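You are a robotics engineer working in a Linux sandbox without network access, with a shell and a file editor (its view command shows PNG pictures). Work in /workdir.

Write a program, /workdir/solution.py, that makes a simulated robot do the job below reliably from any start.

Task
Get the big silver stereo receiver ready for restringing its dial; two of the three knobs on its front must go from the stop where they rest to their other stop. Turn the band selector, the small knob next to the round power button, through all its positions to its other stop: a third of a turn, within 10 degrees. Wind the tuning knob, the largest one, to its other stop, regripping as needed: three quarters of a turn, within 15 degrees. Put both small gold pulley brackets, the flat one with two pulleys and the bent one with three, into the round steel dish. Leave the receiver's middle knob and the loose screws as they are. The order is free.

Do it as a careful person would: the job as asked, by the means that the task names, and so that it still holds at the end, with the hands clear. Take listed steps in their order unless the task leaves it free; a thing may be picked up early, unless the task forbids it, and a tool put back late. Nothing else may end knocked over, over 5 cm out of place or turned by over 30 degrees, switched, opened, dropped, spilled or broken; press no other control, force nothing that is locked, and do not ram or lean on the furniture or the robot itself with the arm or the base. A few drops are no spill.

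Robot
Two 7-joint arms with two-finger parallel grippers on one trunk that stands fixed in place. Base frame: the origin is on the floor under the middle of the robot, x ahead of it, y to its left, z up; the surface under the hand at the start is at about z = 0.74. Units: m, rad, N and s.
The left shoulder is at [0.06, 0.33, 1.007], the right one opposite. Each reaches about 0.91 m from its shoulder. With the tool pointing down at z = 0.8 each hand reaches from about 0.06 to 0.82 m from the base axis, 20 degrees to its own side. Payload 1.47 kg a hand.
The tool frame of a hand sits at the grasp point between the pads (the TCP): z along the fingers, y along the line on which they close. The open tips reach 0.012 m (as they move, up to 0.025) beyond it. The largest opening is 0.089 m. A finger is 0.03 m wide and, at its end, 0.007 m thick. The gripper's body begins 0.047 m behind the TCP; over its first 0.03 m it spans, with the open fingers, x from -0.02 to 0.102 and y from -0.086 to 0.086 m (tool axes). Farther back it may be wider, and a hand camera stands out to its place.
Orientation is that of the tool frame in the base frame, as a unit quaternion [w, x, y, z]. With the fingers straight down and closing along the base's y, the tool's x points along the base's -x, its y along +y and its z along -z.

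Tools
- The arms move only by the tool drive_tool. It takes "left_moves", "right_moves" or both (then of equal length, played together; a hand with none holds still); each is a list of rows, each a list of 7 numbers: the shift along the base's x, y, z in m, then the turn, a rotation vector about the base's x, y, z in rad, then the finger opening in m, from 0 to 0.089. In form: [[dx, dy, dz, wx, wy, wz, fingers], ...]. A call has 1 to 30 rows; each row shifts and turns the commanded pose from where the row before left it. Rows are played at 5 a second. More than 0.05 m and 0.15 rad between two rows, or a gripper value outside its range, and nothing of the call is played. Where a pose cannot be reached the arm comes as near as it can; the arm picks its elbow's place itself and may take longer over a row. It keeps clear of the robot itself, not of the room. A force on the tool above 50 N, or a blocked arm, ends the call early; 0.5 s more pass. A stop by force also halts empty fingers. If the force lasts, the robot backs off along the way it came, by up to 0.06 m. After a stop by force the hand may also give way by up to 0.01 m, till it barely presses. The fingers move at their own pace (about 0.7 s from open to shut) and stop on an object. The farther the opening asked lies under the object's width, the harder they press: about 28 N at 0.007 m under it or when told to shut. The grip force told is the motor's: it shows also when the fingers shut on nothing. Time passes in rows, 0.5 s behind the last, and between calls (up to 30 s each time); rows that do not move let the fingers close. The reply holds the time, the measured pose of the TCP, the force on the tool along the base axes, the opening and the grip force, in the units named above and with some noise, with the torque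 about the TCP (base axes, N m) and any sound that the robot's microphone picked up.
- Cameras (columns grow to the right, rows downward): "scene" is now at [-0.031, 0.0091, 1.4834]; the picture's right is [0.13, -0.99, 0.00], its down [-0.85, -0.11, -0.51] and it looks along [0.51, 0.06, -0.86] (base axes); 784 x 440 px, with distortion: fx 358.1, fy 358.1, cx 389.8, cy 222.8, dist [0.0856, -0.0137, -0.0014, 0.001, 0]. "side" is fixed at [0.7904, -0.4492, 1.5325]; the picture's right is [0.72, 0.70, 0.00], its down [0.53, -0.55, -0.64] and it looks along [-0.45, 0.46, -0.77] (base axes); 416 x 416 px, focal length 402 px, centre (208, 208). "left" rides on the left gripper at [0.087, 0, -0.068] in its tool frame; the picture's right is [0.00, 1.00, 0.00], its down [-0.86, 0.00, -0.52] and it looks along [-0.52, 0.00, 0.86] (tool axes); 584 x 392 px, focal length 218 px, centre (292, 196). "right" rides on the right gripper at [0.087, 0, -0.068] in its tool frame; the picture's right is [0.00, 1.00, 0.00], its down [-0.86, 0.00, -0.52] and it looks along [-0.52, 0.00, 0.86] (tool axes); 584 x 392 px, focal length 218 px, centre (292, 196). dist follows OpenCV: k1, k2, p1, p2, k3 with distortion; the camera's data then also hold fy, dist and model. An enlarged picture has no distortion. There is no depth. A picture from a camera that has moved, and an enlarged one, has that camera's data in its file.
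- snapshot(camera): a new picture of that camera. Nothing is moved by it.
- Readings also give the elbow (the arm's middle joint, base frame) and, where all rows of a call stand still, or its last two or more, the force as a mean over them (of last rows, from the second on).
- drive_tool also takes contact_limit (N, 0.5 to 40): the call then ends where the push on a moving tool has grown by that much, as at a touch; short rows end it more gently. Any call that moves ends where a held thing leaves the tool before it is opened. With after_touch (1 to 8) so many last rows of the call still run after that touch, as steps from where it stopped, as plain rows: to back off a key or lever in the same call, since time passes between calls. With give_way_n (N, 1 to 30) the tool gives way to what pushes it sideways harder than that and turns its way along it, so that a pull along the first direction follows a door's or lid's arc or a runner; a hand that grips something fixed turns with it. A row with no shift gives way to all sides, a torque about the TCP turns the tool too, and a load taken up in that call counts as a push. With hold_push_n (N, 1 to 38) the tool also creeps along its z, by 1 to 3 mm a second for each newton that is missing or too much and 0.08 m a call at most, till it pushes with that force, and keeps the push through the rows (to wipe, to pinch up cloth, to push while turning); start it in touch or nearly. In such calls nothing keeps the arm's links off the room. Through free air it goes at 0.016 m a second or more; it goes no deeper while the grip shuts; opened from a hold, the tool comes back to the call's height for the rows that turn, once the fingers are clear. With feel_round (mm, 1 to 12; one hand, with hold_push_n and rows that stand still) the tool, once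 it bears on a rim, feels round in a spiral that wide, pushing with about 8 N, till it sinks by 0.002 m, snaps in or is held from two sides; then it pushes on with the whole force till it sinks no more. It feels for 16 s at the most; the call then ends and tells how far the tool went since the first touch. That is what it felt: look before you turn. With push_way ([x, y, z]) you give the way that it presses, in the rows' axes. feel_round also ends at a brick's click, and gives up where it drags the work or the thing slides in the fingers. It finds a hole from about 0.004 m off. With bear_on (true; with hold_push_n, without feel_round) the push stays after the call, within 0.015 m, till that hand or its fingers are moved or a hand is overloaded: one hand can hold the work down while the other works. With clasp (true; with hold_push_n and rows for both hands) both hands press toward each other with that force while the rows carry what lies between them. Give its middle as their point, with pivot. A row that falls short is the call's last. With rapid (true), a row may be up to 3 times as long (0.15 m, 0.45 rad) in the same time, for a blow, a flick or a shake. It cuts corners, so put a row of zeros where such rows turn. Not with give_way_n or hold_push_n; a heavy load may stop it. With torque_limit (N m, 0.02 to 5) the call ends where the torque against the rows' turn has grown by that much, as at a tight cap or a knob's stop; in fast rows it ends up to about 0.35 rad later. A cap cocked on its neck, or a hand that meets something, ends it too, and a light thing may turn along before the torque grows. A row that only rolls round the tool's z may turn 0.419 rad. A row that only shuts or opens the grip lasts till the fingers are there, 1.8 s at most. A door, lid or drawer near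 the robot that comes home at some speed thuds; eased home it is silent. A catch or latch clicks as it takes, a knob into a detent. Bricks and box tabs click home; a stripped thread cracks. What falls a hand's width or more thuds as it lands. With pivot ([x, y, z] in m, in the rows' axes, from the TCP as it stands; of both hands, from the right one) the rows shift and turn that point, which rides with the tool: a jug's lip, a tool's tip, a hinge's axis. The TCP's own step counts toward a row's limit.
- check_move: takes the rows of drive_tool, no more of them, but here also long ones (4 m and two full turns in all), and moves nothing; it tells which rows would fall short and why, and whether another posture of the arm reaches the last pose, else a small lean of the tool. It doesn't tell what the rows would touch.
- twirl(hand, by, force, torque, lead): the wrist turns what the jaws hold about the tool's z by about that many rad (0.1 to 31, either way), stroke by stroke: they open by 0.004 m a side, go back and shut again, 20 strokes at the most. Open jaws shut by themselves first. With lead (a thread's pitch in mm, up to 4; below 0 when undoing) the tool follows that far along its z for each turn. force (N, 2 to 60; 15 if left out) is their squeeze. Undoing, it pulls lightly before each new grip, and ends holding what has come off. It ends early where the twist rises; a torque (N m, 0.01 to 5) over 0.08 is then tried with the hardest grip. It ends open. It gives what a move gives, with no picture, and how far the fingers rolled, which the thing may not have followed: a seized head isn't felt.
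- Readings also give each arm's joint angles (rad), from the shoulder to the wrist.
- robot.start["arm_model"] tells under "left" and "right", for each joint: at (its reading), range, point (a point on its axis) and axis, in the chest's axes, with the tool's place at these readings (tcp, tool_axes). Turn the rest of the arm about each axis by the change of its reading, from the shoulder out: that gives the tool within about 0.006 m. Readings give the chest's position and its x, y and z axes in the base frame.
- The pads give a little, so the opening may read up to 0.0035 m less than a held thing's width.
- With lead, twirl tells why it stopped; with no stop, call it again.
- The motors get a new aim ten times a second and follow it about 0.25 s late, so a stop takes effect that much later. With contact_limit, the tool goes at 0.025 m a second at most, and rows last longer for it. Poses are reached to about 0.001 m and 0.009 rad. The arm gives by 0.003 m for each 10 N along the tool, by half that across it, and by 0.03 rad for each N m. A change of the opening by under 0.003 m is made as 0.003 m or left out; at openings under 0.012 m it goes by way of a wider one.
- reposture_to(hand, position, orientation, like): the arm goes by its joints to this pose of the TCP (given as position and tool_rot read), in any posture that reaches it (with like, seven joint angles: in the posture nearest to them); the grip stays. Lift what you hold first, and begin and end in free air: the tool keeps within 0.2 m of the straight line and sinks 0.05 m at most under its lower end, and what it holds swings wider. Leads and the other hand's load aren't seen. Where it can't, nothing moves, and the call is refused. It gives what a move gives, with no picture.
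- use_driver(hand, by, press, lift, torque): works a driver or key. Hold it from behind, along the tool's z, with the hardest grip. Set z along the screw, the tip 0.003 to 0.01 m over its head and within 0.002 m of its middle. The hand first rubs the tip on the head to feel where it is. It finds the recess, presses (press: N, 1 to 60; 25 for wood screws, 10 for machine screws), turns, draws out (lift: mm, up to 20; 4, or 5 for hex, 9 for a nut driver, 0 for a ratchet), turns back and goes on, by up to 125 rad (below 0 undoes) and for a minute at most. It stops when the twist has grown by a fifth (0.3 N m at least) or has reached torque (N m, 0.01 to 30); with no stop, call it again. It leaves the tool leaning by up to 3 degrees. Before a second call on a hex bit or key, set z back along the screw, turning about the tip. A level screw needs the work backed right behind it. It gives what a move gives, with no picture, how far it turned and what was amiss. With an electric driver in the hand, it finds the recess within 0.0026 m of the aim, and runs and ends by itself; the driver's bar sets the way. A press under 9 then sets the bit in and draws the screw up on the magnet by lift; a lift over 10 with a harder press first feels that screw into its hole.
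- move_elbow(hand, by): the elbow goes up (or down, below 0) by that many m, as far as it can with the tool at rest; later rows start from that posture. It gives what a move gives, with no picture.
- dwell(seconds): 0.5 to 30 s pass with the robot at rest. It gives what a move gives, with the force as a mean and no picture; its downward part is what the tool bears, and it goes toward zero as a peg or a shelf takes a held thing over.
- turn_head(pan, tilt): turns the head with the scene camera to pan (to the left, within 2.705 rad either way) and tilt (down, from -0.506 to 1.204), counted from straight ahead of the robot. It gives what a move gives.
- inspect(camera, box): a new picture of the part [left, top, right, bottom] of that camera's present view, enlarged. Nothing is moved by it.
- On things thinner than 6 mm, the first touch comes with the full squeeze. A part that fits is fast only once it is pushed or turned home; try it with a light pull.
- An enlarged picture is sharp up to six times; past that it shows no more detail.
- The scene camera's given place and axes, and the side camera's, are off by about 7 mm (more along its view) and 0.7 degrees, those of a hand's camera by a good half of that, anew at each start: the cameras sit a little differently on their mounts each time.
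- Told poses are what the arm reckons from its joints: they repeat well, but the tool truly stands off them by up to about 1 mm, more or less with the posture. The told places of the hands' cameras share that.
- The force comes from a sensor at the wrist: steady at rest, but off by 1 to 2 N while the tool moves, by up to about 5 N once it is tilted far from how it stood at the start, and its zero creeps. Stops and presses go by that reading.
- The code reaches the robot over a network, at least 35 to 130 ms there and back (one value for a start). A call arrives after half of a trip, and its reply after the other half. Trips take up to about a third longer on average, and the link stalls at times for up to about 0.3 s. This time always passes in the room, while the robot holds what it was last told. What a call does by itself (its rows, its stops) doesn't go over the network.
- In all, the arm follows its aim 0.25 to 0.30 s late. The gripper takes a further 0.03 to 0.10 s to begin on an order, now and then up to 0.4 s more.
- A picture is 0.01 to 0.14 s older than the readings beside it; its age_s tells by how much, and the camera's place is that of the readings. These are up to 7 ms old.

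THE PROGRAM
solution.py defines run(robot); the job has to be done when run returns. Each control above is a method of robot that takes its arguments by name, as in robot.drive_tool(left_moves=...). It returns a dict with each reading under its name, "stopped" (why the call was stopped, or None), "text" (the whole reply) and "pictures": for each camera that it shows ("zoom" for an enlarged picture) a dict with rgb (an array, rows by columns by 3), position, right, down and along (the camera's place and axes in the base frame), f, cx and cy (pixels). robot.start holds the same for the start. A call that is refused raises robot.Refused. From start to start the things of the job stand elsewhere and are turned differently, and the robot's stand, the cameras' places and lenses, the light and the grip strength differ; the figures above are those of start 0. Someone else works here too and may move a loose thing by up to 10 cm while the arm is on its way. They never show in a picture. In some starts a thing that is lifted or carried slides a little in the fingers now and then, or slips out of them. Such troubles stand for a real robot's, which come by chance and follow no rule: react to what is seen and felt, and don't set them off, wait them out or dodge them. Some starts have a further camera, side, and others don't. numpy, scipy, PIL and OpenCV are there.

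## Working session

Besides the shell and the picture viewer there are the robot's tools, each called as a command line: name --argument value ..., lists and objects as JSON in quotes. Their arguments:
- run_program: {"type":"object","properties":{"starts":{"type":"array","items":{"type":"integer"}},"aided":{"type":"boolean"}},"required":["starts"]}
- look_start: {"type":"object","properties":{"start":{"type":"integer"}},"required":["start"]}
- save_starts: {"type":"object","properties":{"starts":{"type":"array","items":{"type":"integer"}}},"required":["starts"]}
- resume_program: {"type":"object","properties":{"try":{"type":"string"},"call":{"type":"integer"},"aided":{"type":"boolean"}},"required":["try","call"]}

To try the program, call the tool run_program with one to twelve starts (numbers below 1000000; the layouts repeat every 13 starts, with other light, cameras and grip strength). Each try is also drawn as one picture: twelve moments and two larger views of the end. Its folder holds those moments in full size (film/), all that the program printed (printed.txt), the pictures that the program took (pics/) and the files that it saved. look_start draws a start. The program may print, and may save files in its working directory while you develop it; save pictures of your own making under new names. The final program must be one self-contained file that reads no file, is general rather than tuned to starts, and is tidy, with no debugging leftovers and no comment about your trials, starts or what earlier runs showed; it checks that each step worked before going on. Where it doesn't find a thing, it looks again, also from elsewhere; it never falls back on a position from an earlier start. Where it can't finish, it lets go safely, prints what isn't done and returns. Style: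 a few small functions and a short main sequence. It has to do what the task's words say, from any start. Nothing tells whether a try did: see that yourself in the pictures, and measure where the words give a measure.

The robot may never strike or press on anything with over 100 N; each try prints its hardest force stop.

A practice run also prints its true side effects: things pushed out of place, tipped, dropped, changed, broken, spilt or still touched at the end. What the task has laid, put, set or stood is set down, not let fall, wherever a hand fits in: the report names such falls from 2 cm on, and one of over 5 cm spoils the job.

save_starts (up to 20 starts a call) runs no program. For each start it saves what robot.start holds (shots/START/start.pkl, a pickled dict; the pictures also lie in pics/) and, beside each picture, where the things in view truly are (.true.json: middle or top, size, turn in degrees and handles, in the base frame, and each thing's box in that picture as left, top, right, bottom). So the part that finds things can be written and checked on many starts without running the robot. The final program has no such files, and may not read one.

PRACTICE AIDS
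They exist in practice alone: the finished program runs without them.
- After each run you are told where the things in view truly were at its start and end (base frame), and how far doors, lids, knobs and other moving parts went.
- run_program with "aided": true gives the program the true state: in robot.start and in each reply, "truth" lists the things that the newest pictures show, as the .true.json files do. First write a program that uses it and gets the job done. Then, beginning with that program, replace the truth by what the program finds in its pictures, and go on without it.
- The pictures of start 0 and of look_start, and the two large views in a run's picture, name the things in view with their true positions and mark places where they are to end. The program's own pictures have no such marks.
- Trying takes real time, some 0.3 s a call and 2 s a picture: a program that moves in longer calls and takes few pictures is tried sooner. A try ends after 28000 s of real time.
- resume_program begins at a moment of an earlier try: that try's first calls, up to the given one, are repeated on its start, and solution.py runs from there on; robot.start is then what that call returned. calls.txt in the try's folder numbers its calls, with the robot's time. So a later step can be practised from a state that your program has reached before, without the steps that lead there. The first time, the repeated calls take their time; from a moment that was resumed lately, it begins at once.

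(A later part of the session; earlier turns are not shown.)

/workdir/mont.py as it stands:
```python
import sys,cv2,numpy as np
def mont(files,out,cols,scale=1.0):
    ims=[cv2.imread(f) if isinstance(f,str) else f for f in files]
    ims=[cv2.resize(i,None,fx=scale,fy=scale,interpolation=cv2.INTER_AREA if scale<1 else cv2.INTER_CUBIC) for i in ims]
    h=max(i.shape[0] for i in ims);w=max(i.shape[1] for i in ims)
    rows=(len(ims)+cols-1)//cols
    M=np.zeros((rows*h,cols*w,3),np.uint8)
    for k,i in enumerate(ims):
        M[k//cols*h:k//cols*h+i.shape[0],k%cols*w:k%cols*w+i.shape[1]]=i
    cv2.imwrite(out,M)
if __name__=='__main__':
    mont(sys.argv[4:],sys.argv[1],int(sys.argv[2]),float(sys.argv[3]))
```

View /workdir/v/a.png

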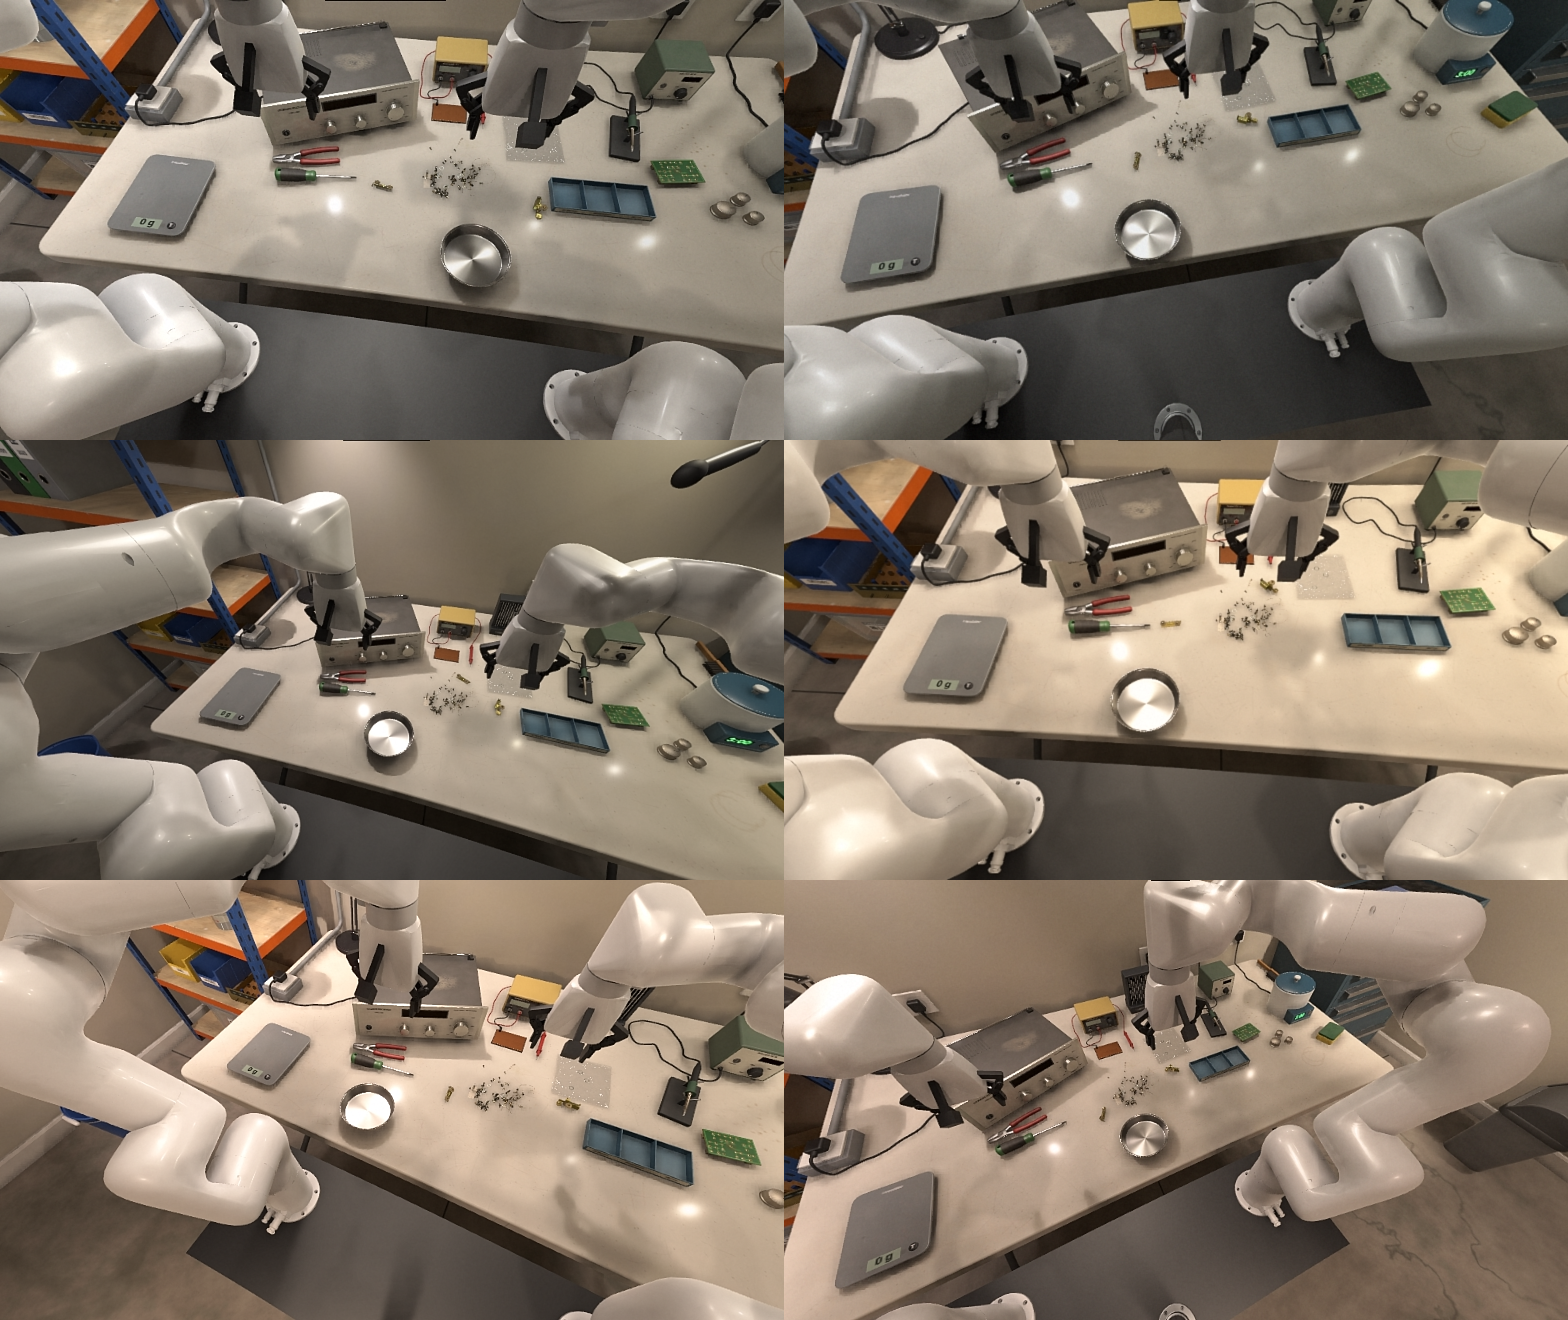

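View /workdir/v/b.png

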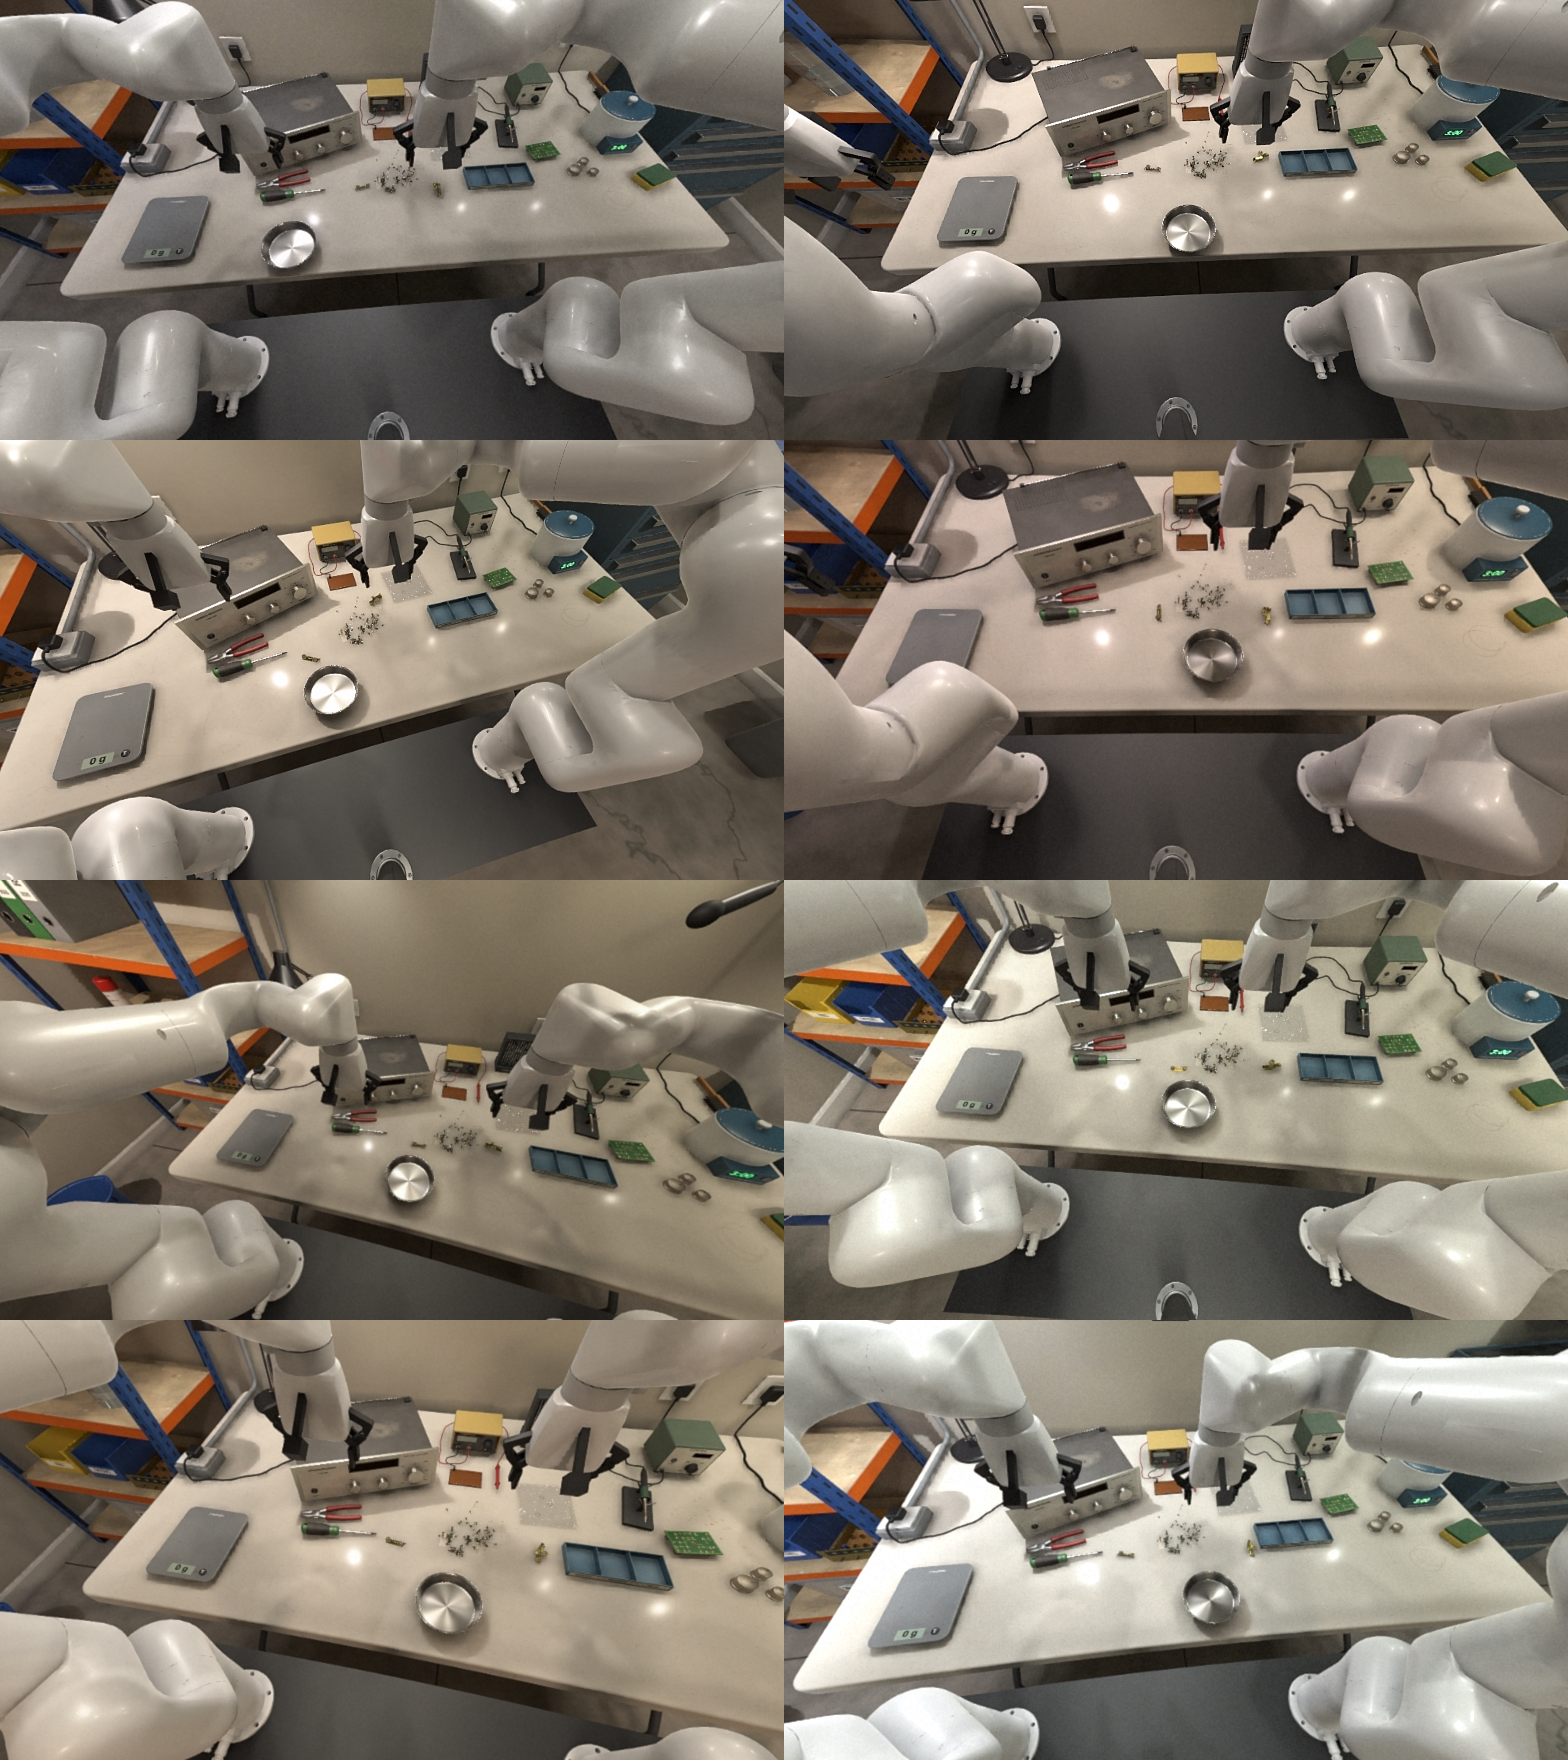

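```bash
cd /workdir; cat > camchk.py <<'E'
import pickle,numpy as np
from scipy.spatial.transform import Rotation as Rot
np.set_printoptions(precision=4,suppress=True,linewidth=200)
for s in range(20):
    st=pickle.load(open(f'shots/{s}/start.pkl','rb'))
    for h in ('right',):
        w,x,y,z=st[h+'_tool_rot'];R=Rot.from_quat([x,y,z,w]).as_matrix();p=np.array(st[h+'_position'])
        c=st['pictures'][h]
        print(s,h,R.T@(c['position']-p),R.T@c['right'],R.T@c['along'],c['f'],c['cx'],c['cy'],c.get('dist'),c['rgb'].shape,st[h+'_opening'],'| scene',st['pictures']['scene']['f'],st['pictures']['scene']['position'], st[h+'_joint angles'])
E
python3 camchk.py; python3 mont.py v/a.png 3 1 shots/{0,1,2,3,4,5,6,7,8}/pics/000_right.png
```

```text
0 right [ 0.0852  0.0004 -0.0673] [0.0007 1.     0.0004] [-0.517  0.     0.856] 218.2 292.0 196.0 None (392, 584, 3) 0.0888 | scene 358.1 [-0.031   0.0091  1.4834] [1.052, -0.363, -0.368, 2.018, -0.129, 1.466, -2.423]
1 right [ 0.0858 -0.001  -0.0671] [-0.0004  1.      0.0003] [-0.5184 -0.0004  0.8551] 218.2 292.0 196.0 None (392, 584, 3) 0.0889 | scene 346.4 [-0.0367 -0.0118  1.4785] [1.449, -0.384, -0.874, 2.089, -0.302, 1.318, -2.454]
2 right [ 0.0852  0.0004 -0.0674] [0.0012 1.     0.0003] [-0.5161  0.0004  0.8565] 218.2 292.0 196.0 None (392, 584, 3) 0.0887 | scene 262.6 [-0.0188  0.0214  1.5013] [1.454, -0.347, -0.871, 2.053, -0.272, 1.328, -2.464]
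3 right [ 0.0864  0.0013 -0.067 ] [0.0006 1.     0.0025] [-0.5164 -0.0018  0.8564] 218.2 292.0 196.0 None (392, 584, 3) 0.0888 | scene 354.5 [-0.0309  0.0057  1.4831] [0.819, -0.15, -0.307, 2.018, -0.047, 1.267, -2.615]
4 right [ 0.0858  0.     -0.0673] [ 0.0004  1.     -0.0005] [-0.5158  0.0005  0.8567] 218.2 292.0 196.0 None (392, 584, 3) 0.0887 | scene 307.8 [-0.035   0.0313  1.4857] [0.063, 0.154, 0.431, 1.773, -0.068, 1.229, -2.63]
5 right [ 0.0875 -0.0008 -0.0673] [0.0007 1.     0.0012] [-0.5178 -0.0006  0.8555] 218.2 292.0 196.0 None (392, 584, 3) 0.0888 | scene 259.6 [-0.0326 -0.0321  1.4886] [1.361, -0.609, -0.768, 2.084, -0.41, 1.527, -2.431]
6 right [ 0.0871 -0.0008 -0.0672] [ 0.0009  1.     -0.0015] [-0.5167  0.0017  0.8562] 218.2 292.0 196.0 None (392, 584, 3) 0.0887 | scene 271.2 [-0.0293 -0.0061  1.4847] [1.072, -0.412, -0.4, 2.105, -0.159, 1.422, -2.416]
7 right [ 0.0874  0.001  -0.0671] [-0.0002  1.      0.0011] [-0.5165 -0.0011  0.8564] 218.2 292.0 196.0 None (392, 584, 3) 0.0887 | scene 287.9 [-0.0332 -0.0028  1.4807] [1.435, -0.445, -0.86, 2.107, -0.34, 1.351, -2.44]
8 right [ 0.0875 -0.0008 -0.0669] [-0.0005  1.     -0.0002] [-0.5172 -0.0001  0.8559] 218.2 292.0 196.0 None (392, 584, 3) 0.0888 | scene 279.9 [-0.0332 -0.0199  1.4834] [1.454, -0.319, -0.869, 2.012, -0.25, 1.347, -2.473]
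9 right [ 0.0865  0.001  -0.0673] [-0.0013  1.      0.0002] [-0.5172 -0.0008  0.8558] 218.2 292.0 196.0 None (392, 584, 3) 0.0888 | scene 316.6 [-0.0344 -0.0001  1.4796] [0.972, -0.185, -0.454, 1.976, -0.082, 1.333, -2.597]
10 right [ 0.0874 -0.0001 -0.0671] [-0.0018  1.      0.001 ] [-0.5185 -0.0019  0.855 ] 218.2 292.0 196.0 None (392, 584, 3) 0.0888 | scene 256.1 [-0.0198  0.0194  1.4991] [1.468, -0.461, -0.873, 2.07, -0.354, 1.389, -2.423]
11 right [ 0.0874 -0.0003 -0.0674] [-0.0005  1.      0.0012] [-0.5164 -0.0013  0.8563] 218.2 292.0 196.0 None (392, 584, 3) 0.0888 | scene 294.9 [-0.0329  0.0067  1.4812] [0.728, -0.136, -0.215, 1.923, -0.03, 1.353, -2.62]
12 right [ 0.0878  0.0002 -0.0669] [-0.0006  1.     -0.0005] [-0.517   0.0001  0.856 ] 218.2 292.0 196.0 None (392, 584, 3) 0.0888 | scene 332.3 [-0.0256  0.0144  1.49  ] [1.492, -0.393, -0.876, 1.972, -0.302, 1.433, -2.443]
13 right [ 0.0877 -0.0002 -0.0672] [0.0008 1.     0.0012] [-0.5182 -0.0007  0.8553] 218.2 292.0 196.0 None (392, 584, 3) 0.0887 | scene 296.3 [-0.0234 -0.0077  1.4916] [0.955, -0.176, -0.442, 2.026, -0.079, 1.276, -2.599]
14 right [ 0.0857 -0.0007 -0.0673] [0.0004 1.     0.0012] [-0.5183 -0.0008  0.8551] 218.2 292.0 196.0 None (392, 584, 3) 0.0889 | scene 345.4 [-0.0271  0.0063  1.4872] [1.454, -0.332, -0.876, 2.054, -0.26, 1.314, -2.468]
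15 right [ 0.085   0.0003 -0.067 ] [ 0.002   1.     -0.0004] [-0.5171  0.0014  0.8559] 218.2 292.0 196.0 None (392, 584, 3) 0.089 | scene 341.9 [-0.0284 -0.0163  1.4873] [1.045, -0.384, -0.368, 2.035, -0.136, 1.466, -2.424]
16 right [ 0.0857 -0.0009 -0.0671] [-0.0011  1.     -0.0014] [-0.5162  0.0007  0.8564] 218.2 292.0 196.0 None (392, 584, 3) 0.0889 | scene 333.4 [-0.0384  0.0244  1.48  ] [0.836, -0.332, -0.194, 2.037, -0.063, 1.431, -2.478]
17 right [ 0.0876 -0.0006 -0.0673] [ 0.0012  1.     -0.0001] [-0.5191  0.0007  0.8548] 218.2 292.0 196.0 None (392, 584, 3) 0.0888 | scene 325.0 [-0.0329  0.01    1.4817] [0.52, 0.024, 0.087, 1.801, -0.002, 1.316, -2.534]
18 right [ 0.0856  0.0002 -0.0672] [0.     1.     0.0005] [-0.5179 -0.0004  0.8555] 218.2 292.0 196.0 None (392, 584, 3) 0.0887 | scene 321.8 [-0.0299  0.0001  1.4839] [2.087, -0.911, -1.47, 1.63, -0.909, 1.611, -2.512]
19 right [ 0.0862 -0.0012 -0.0669] [-0.0003  1.      0.0001] [-0.5177 -0.0003  0.8556] 218.2 292.0 196.0 None (392, 584, 3) 0.0888 | scene 307.7 [-0.0205 -0.004   1.495 ] [0.466, -0.044, 0.091, 1.885, 0.003, 1.3, -2.585]
```

View /workdir/v/a.png

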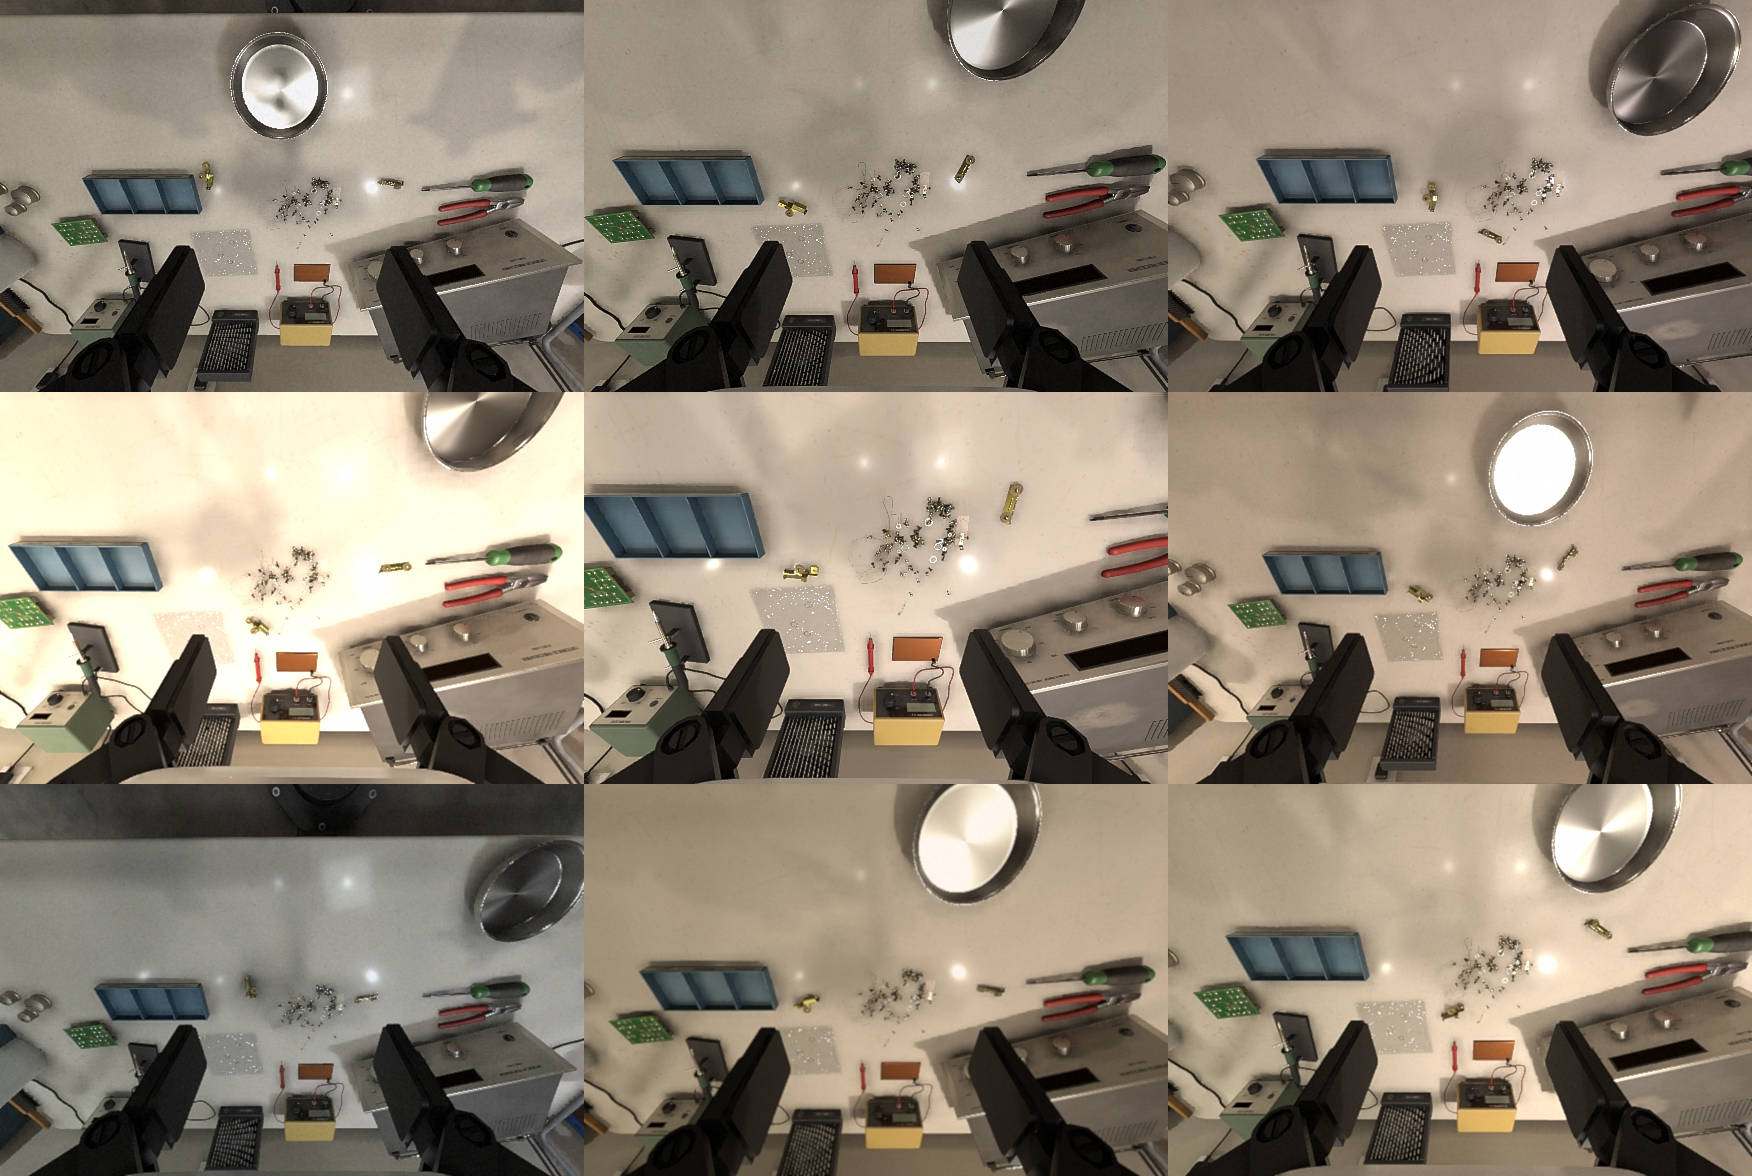

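```bash
cd /workdir; mkdir -p dev; cat > dev/base.py <<'E'
import pickle
import numpy as np, cv2
from scipy.spatial.transform import Rotation as Rot
np.set_printoptions(precision=4,suppress=True,linewidth=200)
UP=np.array([0,0,1.])
def unit(v):
    v=np.asarray(v,float); return v/np.linalg.norm(v)
def rot(v): return Rot.from_rotvec(v).as_matrix()
def tool_frame(heading,dip):
    """tool pointing along heading, dip below level, camera on top"""
    a=np.array([np.cos(heading),np.sin(heading),0])
    z=a*np.cos(dip)-UP*np.sin(dip); x=a*np.sin(dip)+UP*np.cos(dip)
    return np.column_stack([x,np.cross(z,x),z])
class Arm:
    def __init__(s,robot,hand):
        s.robot=robot; s.hand=hand; s.r=robot.start; s.grip=s.r[hand+'_opening']; s.n=0
    def get(s,k): return np.array(s.r[s.hand+'_'+k])
    @property
    def p(s): return s.get('position')
    @property
    def R(s):
        w,x,y,z=s.get('tool_rot'); return Rot.from_quat([x,y,z,w]).as_matrix()
    def drive(s,rows,**kw):
        s.r=s.robot.drive_tool(**{s.hand+'_moves':[list(map(float,r)) for r in rows]},**kw); s.grip=rows[-1][6]
        return s.r
    def rows(s,p=None,R=None,grip=None,step=0.04,turn=0.14):
        d=np.zeros(3) if p is None else np.asarray(p)-s.p
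        w=np.zeros(3) if R is None else Rot.from_matrix(R@s.R.T).as_rotvec()
        n=int(max(1,np.ceil(np.linalg.norm(d)/step),np.ceil(np.linalg.norm(w)/turn)))
        return [[*(d/n),*(w/n),s.grip if grip is None else grip]]*n
    def go(s,p=None,R=None,grip=None,step=0.04,turn=0.14,**kw):
        rows=s.rows(p,R,grip,step,turn)
        for i in range(0,len(rows),30):
            r=s.drive(rows[i:i+30],**kw)
            if r['stopped']: print('STOP',r['stopped']); break
        return s.r
    def show(s,tag=''):
        print(tag,'t',s.r['t'],'p',s.p,'F',s.get('contact_force'),'T',s.get('ft_torque'),'open',s.get('opening'),'gf',s.get('finger_force'),'q',s.get('joint angles'),'stop',s.r['stopped'])
    def save(s,tag,r,cam):
        pic=dict(r['pictures'][cam]); pic['p']=s.p; pic['R']=s.R; pic['opening']=s.get('opening'); pic['truth']=r.get('truth')
        s.n+=1
        pickle.dump(pic,open(f'{s.n:02d}_{tag}.pkl','wb'))
        return pic
    def snap(s,tag,cam=None):
        cam=cam or s.hand
        return s.save(tag,s.robot.snapshot(camera=cam),cam)
    def zoom(s,tag,box,cam=None):
        return s.save(tag,s.robot.inspect(camera=cam or s.hand,box=[int(b) for b in box]),'zoom')
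def project(pic,P):
    d=np.asarray(P)-pic['position']; z=d@pic['along']
    return np.stack([pic['cx']+pic['f']*(d@pic['right'])/z,pic['cy']+pic['f']*(d@pic['down'])/z],-1)
E
cat > dev/e1.py <<'E'
def run(robot):
    import os; print(os.getcwd(), os.path.exists('/workdir/dev/base.py'))
    T={t['name']:t for t in robot.start['truth']} if isinstance(robot.start['truth'],list) else robot.start['truth']
    print(type(robot.start['truth']), list(T))
    L=Arm(robot,'left'); A=Arm(robot,'right')
    r=L.go([0.3,0.58,1.08]); L.show('park'); print(r['text']); print(list(r['pictures']))
    A.r=r
    r=robot.turn_head(pan=0.0,tilt=0.9); print(r['text'],list(r['pictures']))
    A.snap('scene','scene')
    A.go([0.40,-0.12,1.05],rot([0,0,-1.5])@A.R); A.show('half')
    A.go([0.40,-0.12,1.05],tool_frame(0,np.pi/2)); A.show('down')
    A.snap('down')
    for name in ('three pulley bracket','two pulley bracket'):
        c=np.array(T[name]['centre'])
        A.go([c[0],c[1],0.85],tool_frame(0,np.pi/2),0.05); A.show(name)
        pic=A.snap(name[:3]); u,v=project(pic,c)
        z=A.zoom(name[:3]+'z',[u-50,v-50,u+50,v+50]); print({k:(x if k!='rgb' else x.shape) for k,x in z.items() if k!='truth'})
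    hd=np.arctan2(0.37,0.93); a=np.array([np.cos(hd),np.sin(hd),0])
    mid=np.array(T['receiver volume knob']['centre'])
    A.go([0.45,0.09,0.92])
    A.go(mid-0.2*a+[0,0,0.09],tool_frame(hd,0.0),0.089); A.show('front')
    A.snap('front'); A.zoom('frontz',[150,100,450,300])
    for name in ('band','tuning'):
        c=np.array(T[f'receiver {name} knob']['centre'])
        A.go(c-0.1*a+[0,0,0.06],tool_frame(hd,0.52),0.05); A.show(name)
        pic=A.snap(name); u,v=project(pic,c)
        A.zoom(name+'z',[u-50,v-50,u+50,v+50])
        A.snap('side','side')
    A.go(c-0.15*a+[0,0,0.15],tool_frame(hd,1.0),0.0); A.drive([[0,0,0,0,0,0,0]]); A.show('shut')
    A.snap('shut'); A.zoom('shutz',[242,170,342,270])
E
cat dev/base.py dev/e1.py > solution.py
```

```text
(no output)
```

run_program --starts '[0]' --aided true

```text
start 0: the program ran to its end; ended at 29 s after 28 calls; force stops 0; side effects: none; picture: runs/002_start0/film.png
truly, at the start (base frame, m): receiver band knob middle [0.638, 0.246, 0.79], turned to 0.0 degrees (shut 0.0, open 120.0); receiver tuning knob middle [0.703, 0.083, 0.804], turned to 0.0 degrees (shut 0.0, open 270.0); three pulley bracket middle [0.483, -0.294, 0.753], turned 1.0 degrees; steel parts dish middle [0.323, -0.138, 0.761], turned -7.0 degrees; two pulley bracket middle [0.501, 0.091, 0.746], turned -163.0 degrees; cross screwdriver middle [0.505, 0.26, 0.755], turned -82.0 degrees; receiver power button middle [0.602, 0.355, 0.79], slid to -0.0 (shut 0.0, open 0.002); pliers middle [0.572, 0.303, 0.748], turned 105.0 degrees; snapped dial cord middle [0.547, -0.146, 0.751]; receiver volume knob middle [0.668, 0.171, 0.79], turned to 0.0 degrees (shut 0.0, open 270.0); dial pointer carriage middle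 [0.538, -0.021, 0.747], turned -86.0 degrees; dial cord pulley middle [0.48, -0.303, 0.756], turned to -0.0 degrees (shut 0.0, open 360.0)
truly, at the end (base frame, m): receiver band knob middle [0.638, 0.246, 0.79], turned to 0.0 degrees (shut 0.0, open 120.0); receiver tuning knob middle [0.703, 0.083, 0.804], turned to 0.0 degrees (shut 0.0, open 270.0); three pulley bracket middle [0.483, -0.294, 0.753], turned 1.0 degrees; steel parts dish middle [0.323, -0.138, 0.761], turned -7.0 degrees; two pulley bracket middle [0.501, 0.091, 0.746], turned -163.0 degrees; 4 mm pan head screw middle [0.547, -0.012, 0.742], turned -164.0 degrees; dial pointer carriage middle [0.538, -0.021, 0.747], turned -86.0 degrees; dial cord pulley middle [0.498, 0.069, 0.749], turned to -0.0 degrees (shut 0.0, open 360.0); 5 mm pan head screw middle [0.554, -0.033, 0.742], turned -174.0 degrees; 6 mm pan head screw middle [0.546, -0.033, 0.742], turned 174.0 degrees; 5 mm pan head screw middle [0.541, -0.031, 0.742], turned -32.0 degrees; 7 mm pan head screw middle [0.55, -0.037, 0.742], turned 179.0 degrees; 5 mm pan head screw middle [0.554, -0.041, 0.743], turned 160.0 degrees; 7.6 mm flat washer middle [0.554, -0.038, 0.742], turned 15.0 degrees; 5 mm pan head screw middle [0.569, -0.041, 0.742], turned 166.0 degrees; 5 mm pan head screw middle [0.573, -0.043, 0.744], turned -73.0 degrees
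truly, parts that move: receiver band knob turns from 0 (shut) to 120 (open) degrees: 0 at the start, 0 to 0 on the way, 0 at the end; receiver tuning knob turns from 0 (shut) to 270 (open) degrees: 0 at the start, 0 to 0 on the way, 0 at the end; receiver power button slides from 0 (shut) to 2 (open) mm: -0 at the start, -0 to -0 on the way, -0 at the end; receiver volume knob turns from 0 (shut) to 270 (open) degrees: 0 at the start, 0 to 0 on the way, 0 at the end; dial cord pulley turns from 0 (shut) to 360 (open) degrees: -0 at the start, -0 to -0 on the way, -0 at the end; parts scale tare button slides from 0 (shut) to 2 (open) mm: -0 at the start, -0 to -0 on the way, -0 at the end; dial cord pulley turns from 0 (shut) to 360 (open) degrees: -0 at the start, -0 to -0 on the way, -0 at the end; dial cord pulley turns from 0 (shut) to 360 (open) degrees: 0 at the start, 0 to 0 on the way, 0 at the end
t_force: [-0.1, 0.2, 0.0]
right_ft_torque: [-0.03, -0.01, 0.0]
right_opening: 0.0888
right_finger_force: 0.1
right_joint angles: [1.052, -0.365, -0.368, 2.018, -0.129, 1.466, -2.423]
right_elbow: [0.0469, -0.3898, 1.2981]
chest position: [0.0, 0.0, 1.0069]
chest axes: [[1.0, 0.0, 0.0], [0.0, 1.0, 0.0], [0.0, 0.0, 1.0]]
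head pan, tilt: [-0.002, 0.902] []
half t 7.6 p [ 0.3999 -0.1197  1.05  ] F [0.4 0.2 0.1] T [-0.04  0.05  0.  ] open 0.0888 gf 0.0 q [ 0.798 -0.274 -0.211  2.077 -0.059  1.335 -1.031] stop None
down t 10.6 p [ 0.3995 -0.1192  1.05  ] F [ 0.1 -0.1 -0.1] T [0.01 0.01 0.01] open 0.0888 gf 0.1 q [ 0.576 -0.272 -0.014  2.084 -0.012  1.326  0.565] stop None
three pulley bracket t 12.7 p [ 0.4828 -0.295   0.8502] F [-0.1  0.2  0.2] T [-0.03 -0.01  0.  ] open 0.05 gf 0.1 q [ 0.419  0.03  -0.339  2.377  0.017  0.737  0.066] stop None
{'position': array([ 0.5706, -0.2947,  0.9173]), 'right': array([ 0.0025, -1.    , -0.0012]), 'down': array([-0.8554, -0.0028,  0.5179]), 'along': array([-0.5179, -0.0002, -0.8555]), 'f': 855.2, 'cx': 295.9, 'cy': 243.0, 'age_s': 0.121, 'rgb': (392, 584, 3), 'p': array([ 0.4828, -0.295 ,  0.8502]), 'R': array([[ 1.   ,  0.002, -0.   ],
       [ 0.002, -1.   ,  0.002],
       [ 0.   , -0.002, -1.   ]]), 'opening': array(0.05)}
two pulley bracket t 15.8 p [0.5015 0.0913 0.8499] F [ 0.3 -0.3 -0.2] T [ 0.03  0.02 -0.01] open 0.05 gf 0.1 q [ 0.824  0.59  -0.077  1.567  0.052  0.988  0.73 ] stop None
{'position': array([0.5887, 0.0922, 0.9179]), 'right': array([ 0.003 , -1.    , -0.0009]), 'down': array([-0.8559, -0.003 ,  0.5172]), 'along': array([-0.5172, -0.0008, -0.8559]), 'f': 855.2, 'cx': 292.0, 'cy': 258.7, 'age_s': 0.114, 'rgb': (392, 584, 3), 'p': array([0.5015, 0.0913, 0.8499]), 'R': array([[ 1.   ,  0.   , -0.002],
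       [-0.   , -1.   , -0.002],
       [-0.002,  0.002, -1.   ]]), 'opening': array(0.05)}
front t 20.3 p [0.4828 0.0989 0.8819] F [0. 0. 0.] T [0.04 0.   0.  ] open 0.0888 gf 0.0 q [ 1.466  0.518 -0.461  2.272 -2.403  1.121  3.049] stop None
band t 22.1 p [0.5455 0.2087 0.8506] F [0.1 0.2 0.1] T [ 0.01 -0.01  0.01] open 0.05 gf 0.0 q [ 1.215  0.754 -0.421  1.609 -1.836  0.298  2.374] stop None
tuning t 24.8 p [0.6098 0.0469 0.8634] F [ 0.  -0.1  0.2] T [0.03 0.01 0.04] open 0.05 gf 0.0 q [ 0.801  0.525 -0.209  1.843 -2.545  0.283  2.775] stop None
shut t 28.8 p [0.5636 0.0266 0.9543] F [-0.2  0.  -0.2] T [ 0.03 -0.05  0.02] open 0.0 gf 21.0 q [ 0.459  0.208  0.171  2.044 -0.452  0.37   0.616] stop None
```

```bash
cd /workdir; ls runs/002_start0 runs/002_start0/*/ | head -100; head -40 runs/002_start0/printed.txt; cat runs/002_start0/calls.txt | head -40
```

```text
runs/002_start0:
01_scene.pkl
02_down.pkl
03_thr.pkl
04_thrz.pkl
05_two.pkl
06_twoz.pkl
07_front.pkl
08_frontz.pkl
09_band.pkl
10_bandz.pkl
11_side.pkl
12_tuning.pkl
13_tuningz.pkl
14_side.pkl
15_shut.pkl
16_shutz.pkl
calls.txt
film
film.png
pics
printed.txt
solution.py

runs/002_start0/film/:
00_0s.png
01_5s.png
02_5s.png
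03_11s.png
04_11s.png
05_16s.png
06_16s.png
07_22s.png
08_22s.png
09_27s.png
10_27s.png
11_29s.png

runs/002_start0/pics/:
000_left.json
000_left.png
000_right.json
000_right.png
000_scene.json
000_scene.png
000_side.json
000_side.png
003_scene.json
003_scene.png
007_right.json
007_right.png
009_right.json
009_right.png
010_zoom.json
010_zoom.png
013_right.json
013_right.png
014_zoom.json
014_zoom.png
017_right.json
017_right.png
018_zoom.json
018_zoom.png
021_right.json
021_right.png
022_zoom.json
022_zoom.png
023_side.json
023_side.png
025_right.json
025_right.png
026_zoom.json
026_zoom.png
027_side.json
027_side.png
031_right.json
031_right.png
032_zoom.json
032_zoom.png
/workdir/runs/002_start0 True
<class 'list'> ['receiver band knob', 'receiver tuning knob', 'three pulley bracket', 'steel parts dish', 'two pulley bracket', 'cross screwdriver', 'receiver power button', 'pliers', 'snapped dial cord', 'receiver volume knob', 'dial pointer carriage', 'dial cord pulley']
park t 3.4 p [0.2998 0.5797 1.0811] F [0.  0.1 0. ] T [-0.01 -0.01  0.01] open 0.0888 gf 0.0 q [ 0.953 -1.264 -0.812  2.035 -0.885  2.039 -3.   ] stop None
t: 3.4
left_position: [0.2998, 0.5797, 1.0811]
left_tool_rot: [0.0, 0.0, 1.0, -0.001]
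left_contact_force: [0.0, 0.1, 0.0]
left_ft_torque: [-0.01, -0.01, 0.01]
left_opening: 0.0888
left_finger_force: 0.0
left_joint angles: [0.953, -1.264, -0.812, 2.035, -0.885, 2.039, -3.0]
left_elbow: [-0.0649, 0.5711, 1.1299]
right_position: [0.3732, -0.1178, 1.0921]
right_tool_rot: [0.0, 0.0, 1.0, 0.0]
right_contact_force: [0.1, 0.1, -0.2]
right_ft_torque: [-0.03, 0.01, 0.0]
right_opening: 0.0888
right_finger_force: 0.1
right_joint angles: [1.052, -0.363, -0.368, 2.018, -0.129, 1.466, -2.423]
right_elbow: [0.0469, -0.3898, 1.2981]
left joints allow a turn about the tool's z of: [0.349, -6.283]
chest position: [0.0, 0.0, 1.0069]
chest axes: [[1.0, 0.0, 0.0], [0.0, 1.0, 0.0], [0.0, 0.0, 1.0]]
head pan, tilt: [0.127, 1.035]
[]
t: 4.6
left_position: [0.2998, 0.5797, 1.0811]
left_tool_rot: [0.0, 0.0, 1.0, -0.001]
left_contact_force: [-0.1, 0.0, 0.1]
left_ft_torque: [0.0, -0.01, 0.0]
left_opening: 0.0888
left_finger_force: 0.1
left_joint angles: [0.953, -1.264, -0.812, 2.035, -0.883, 2.039, -3.0]
left_elbow: [-0.0649, 0.5711, 1.1299]
right_position: [0.3732, -0.1178, 1.0922]
right_tool_rot: [0.0, 0.0, 1.0, 0.0]
right_contact_force: [-0.1, 0.2, 0.0]
right_ft_torque: [-0.03, -0.01, 0.0]
right_opening: 0.0888
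right_finger_force: 0.1
1 3.4 s drive_tool
2 4.6 s turn_head
3 4.7 s snapshot
4 7.6 s drive_tool
5 10.6 s drive_tool
6 10.7 s snapshot
7 12.7 s drive_tool
8 13.0 s snapshot
9 13.1 s inspect
10 15.8 s drive_tool
11 15.9 s snapshot
12 16.0 s inspect
13 17.2 s drive_tool
14 20.3 s drive_tool
15 20.4 s snapshot
16 20.5 s inspect
17 22.1 s drive_tool
18 22.2 s snapshot
19 22.3 s inspect
20 22.4 s snapshot
21 24.8 s drive_tool
22 24.9 s snapshot
23 25.0 s inspect
24 25.1 s snapshot
25 27.1 s drive_tool
26 28.8 s drive_tool
27 28.9 s snapshot
28 29.0 s inspect
```

View /workdir/runs/002_start0/film.png

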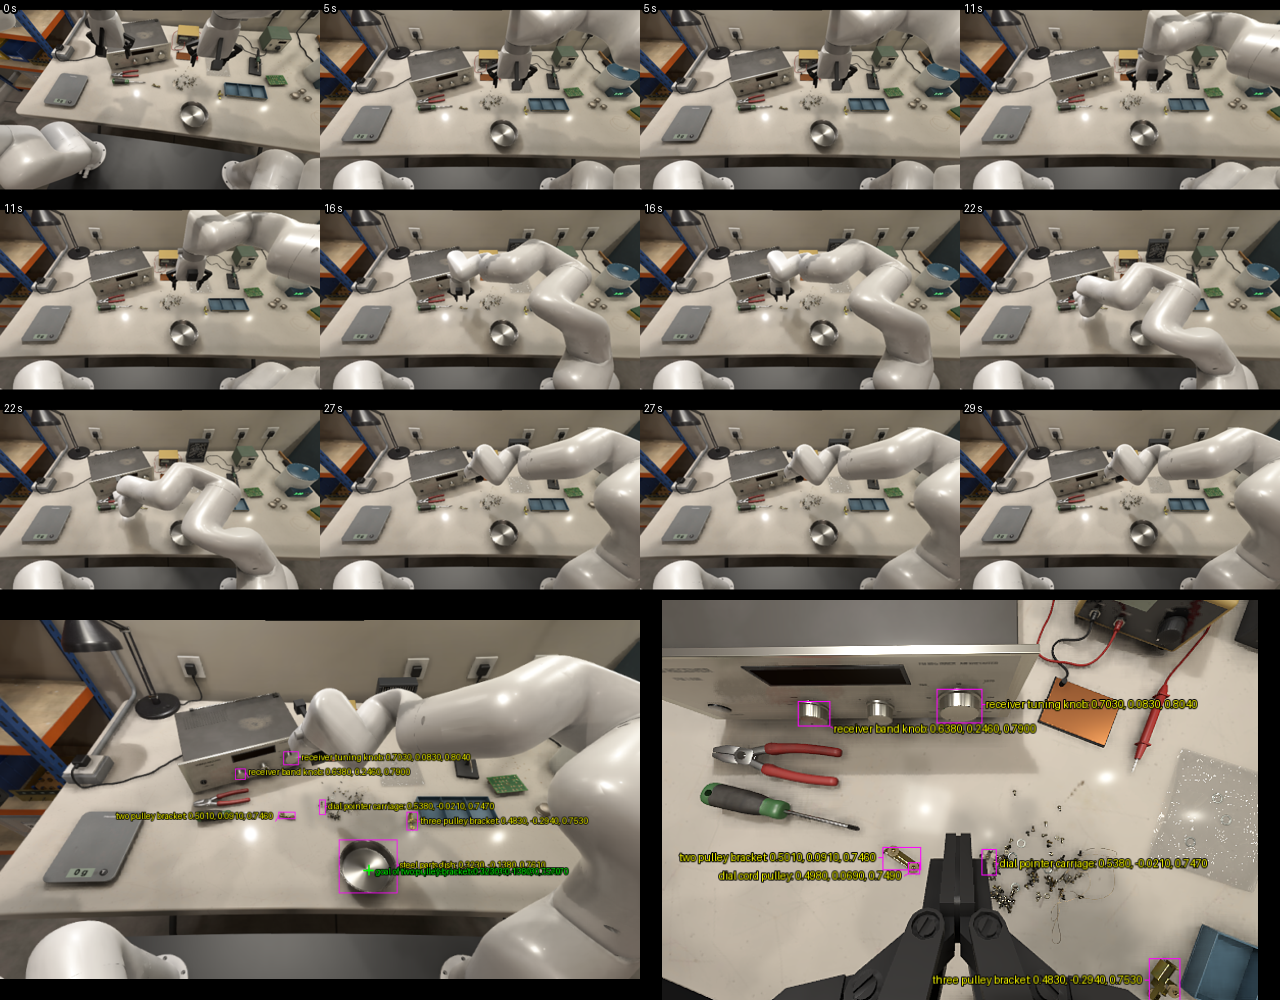

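```bash
cd /workdir; P=runs/002_start0/pics; python3 mont.py v/a.png 3 1 $P/{009_right,010_zoom,014_zoom,017_right,018_zoom,021_right,022_zoom,025_right,026_zoom,031_right,032_zoom,023_side}.png
```

```text
(no output)
```

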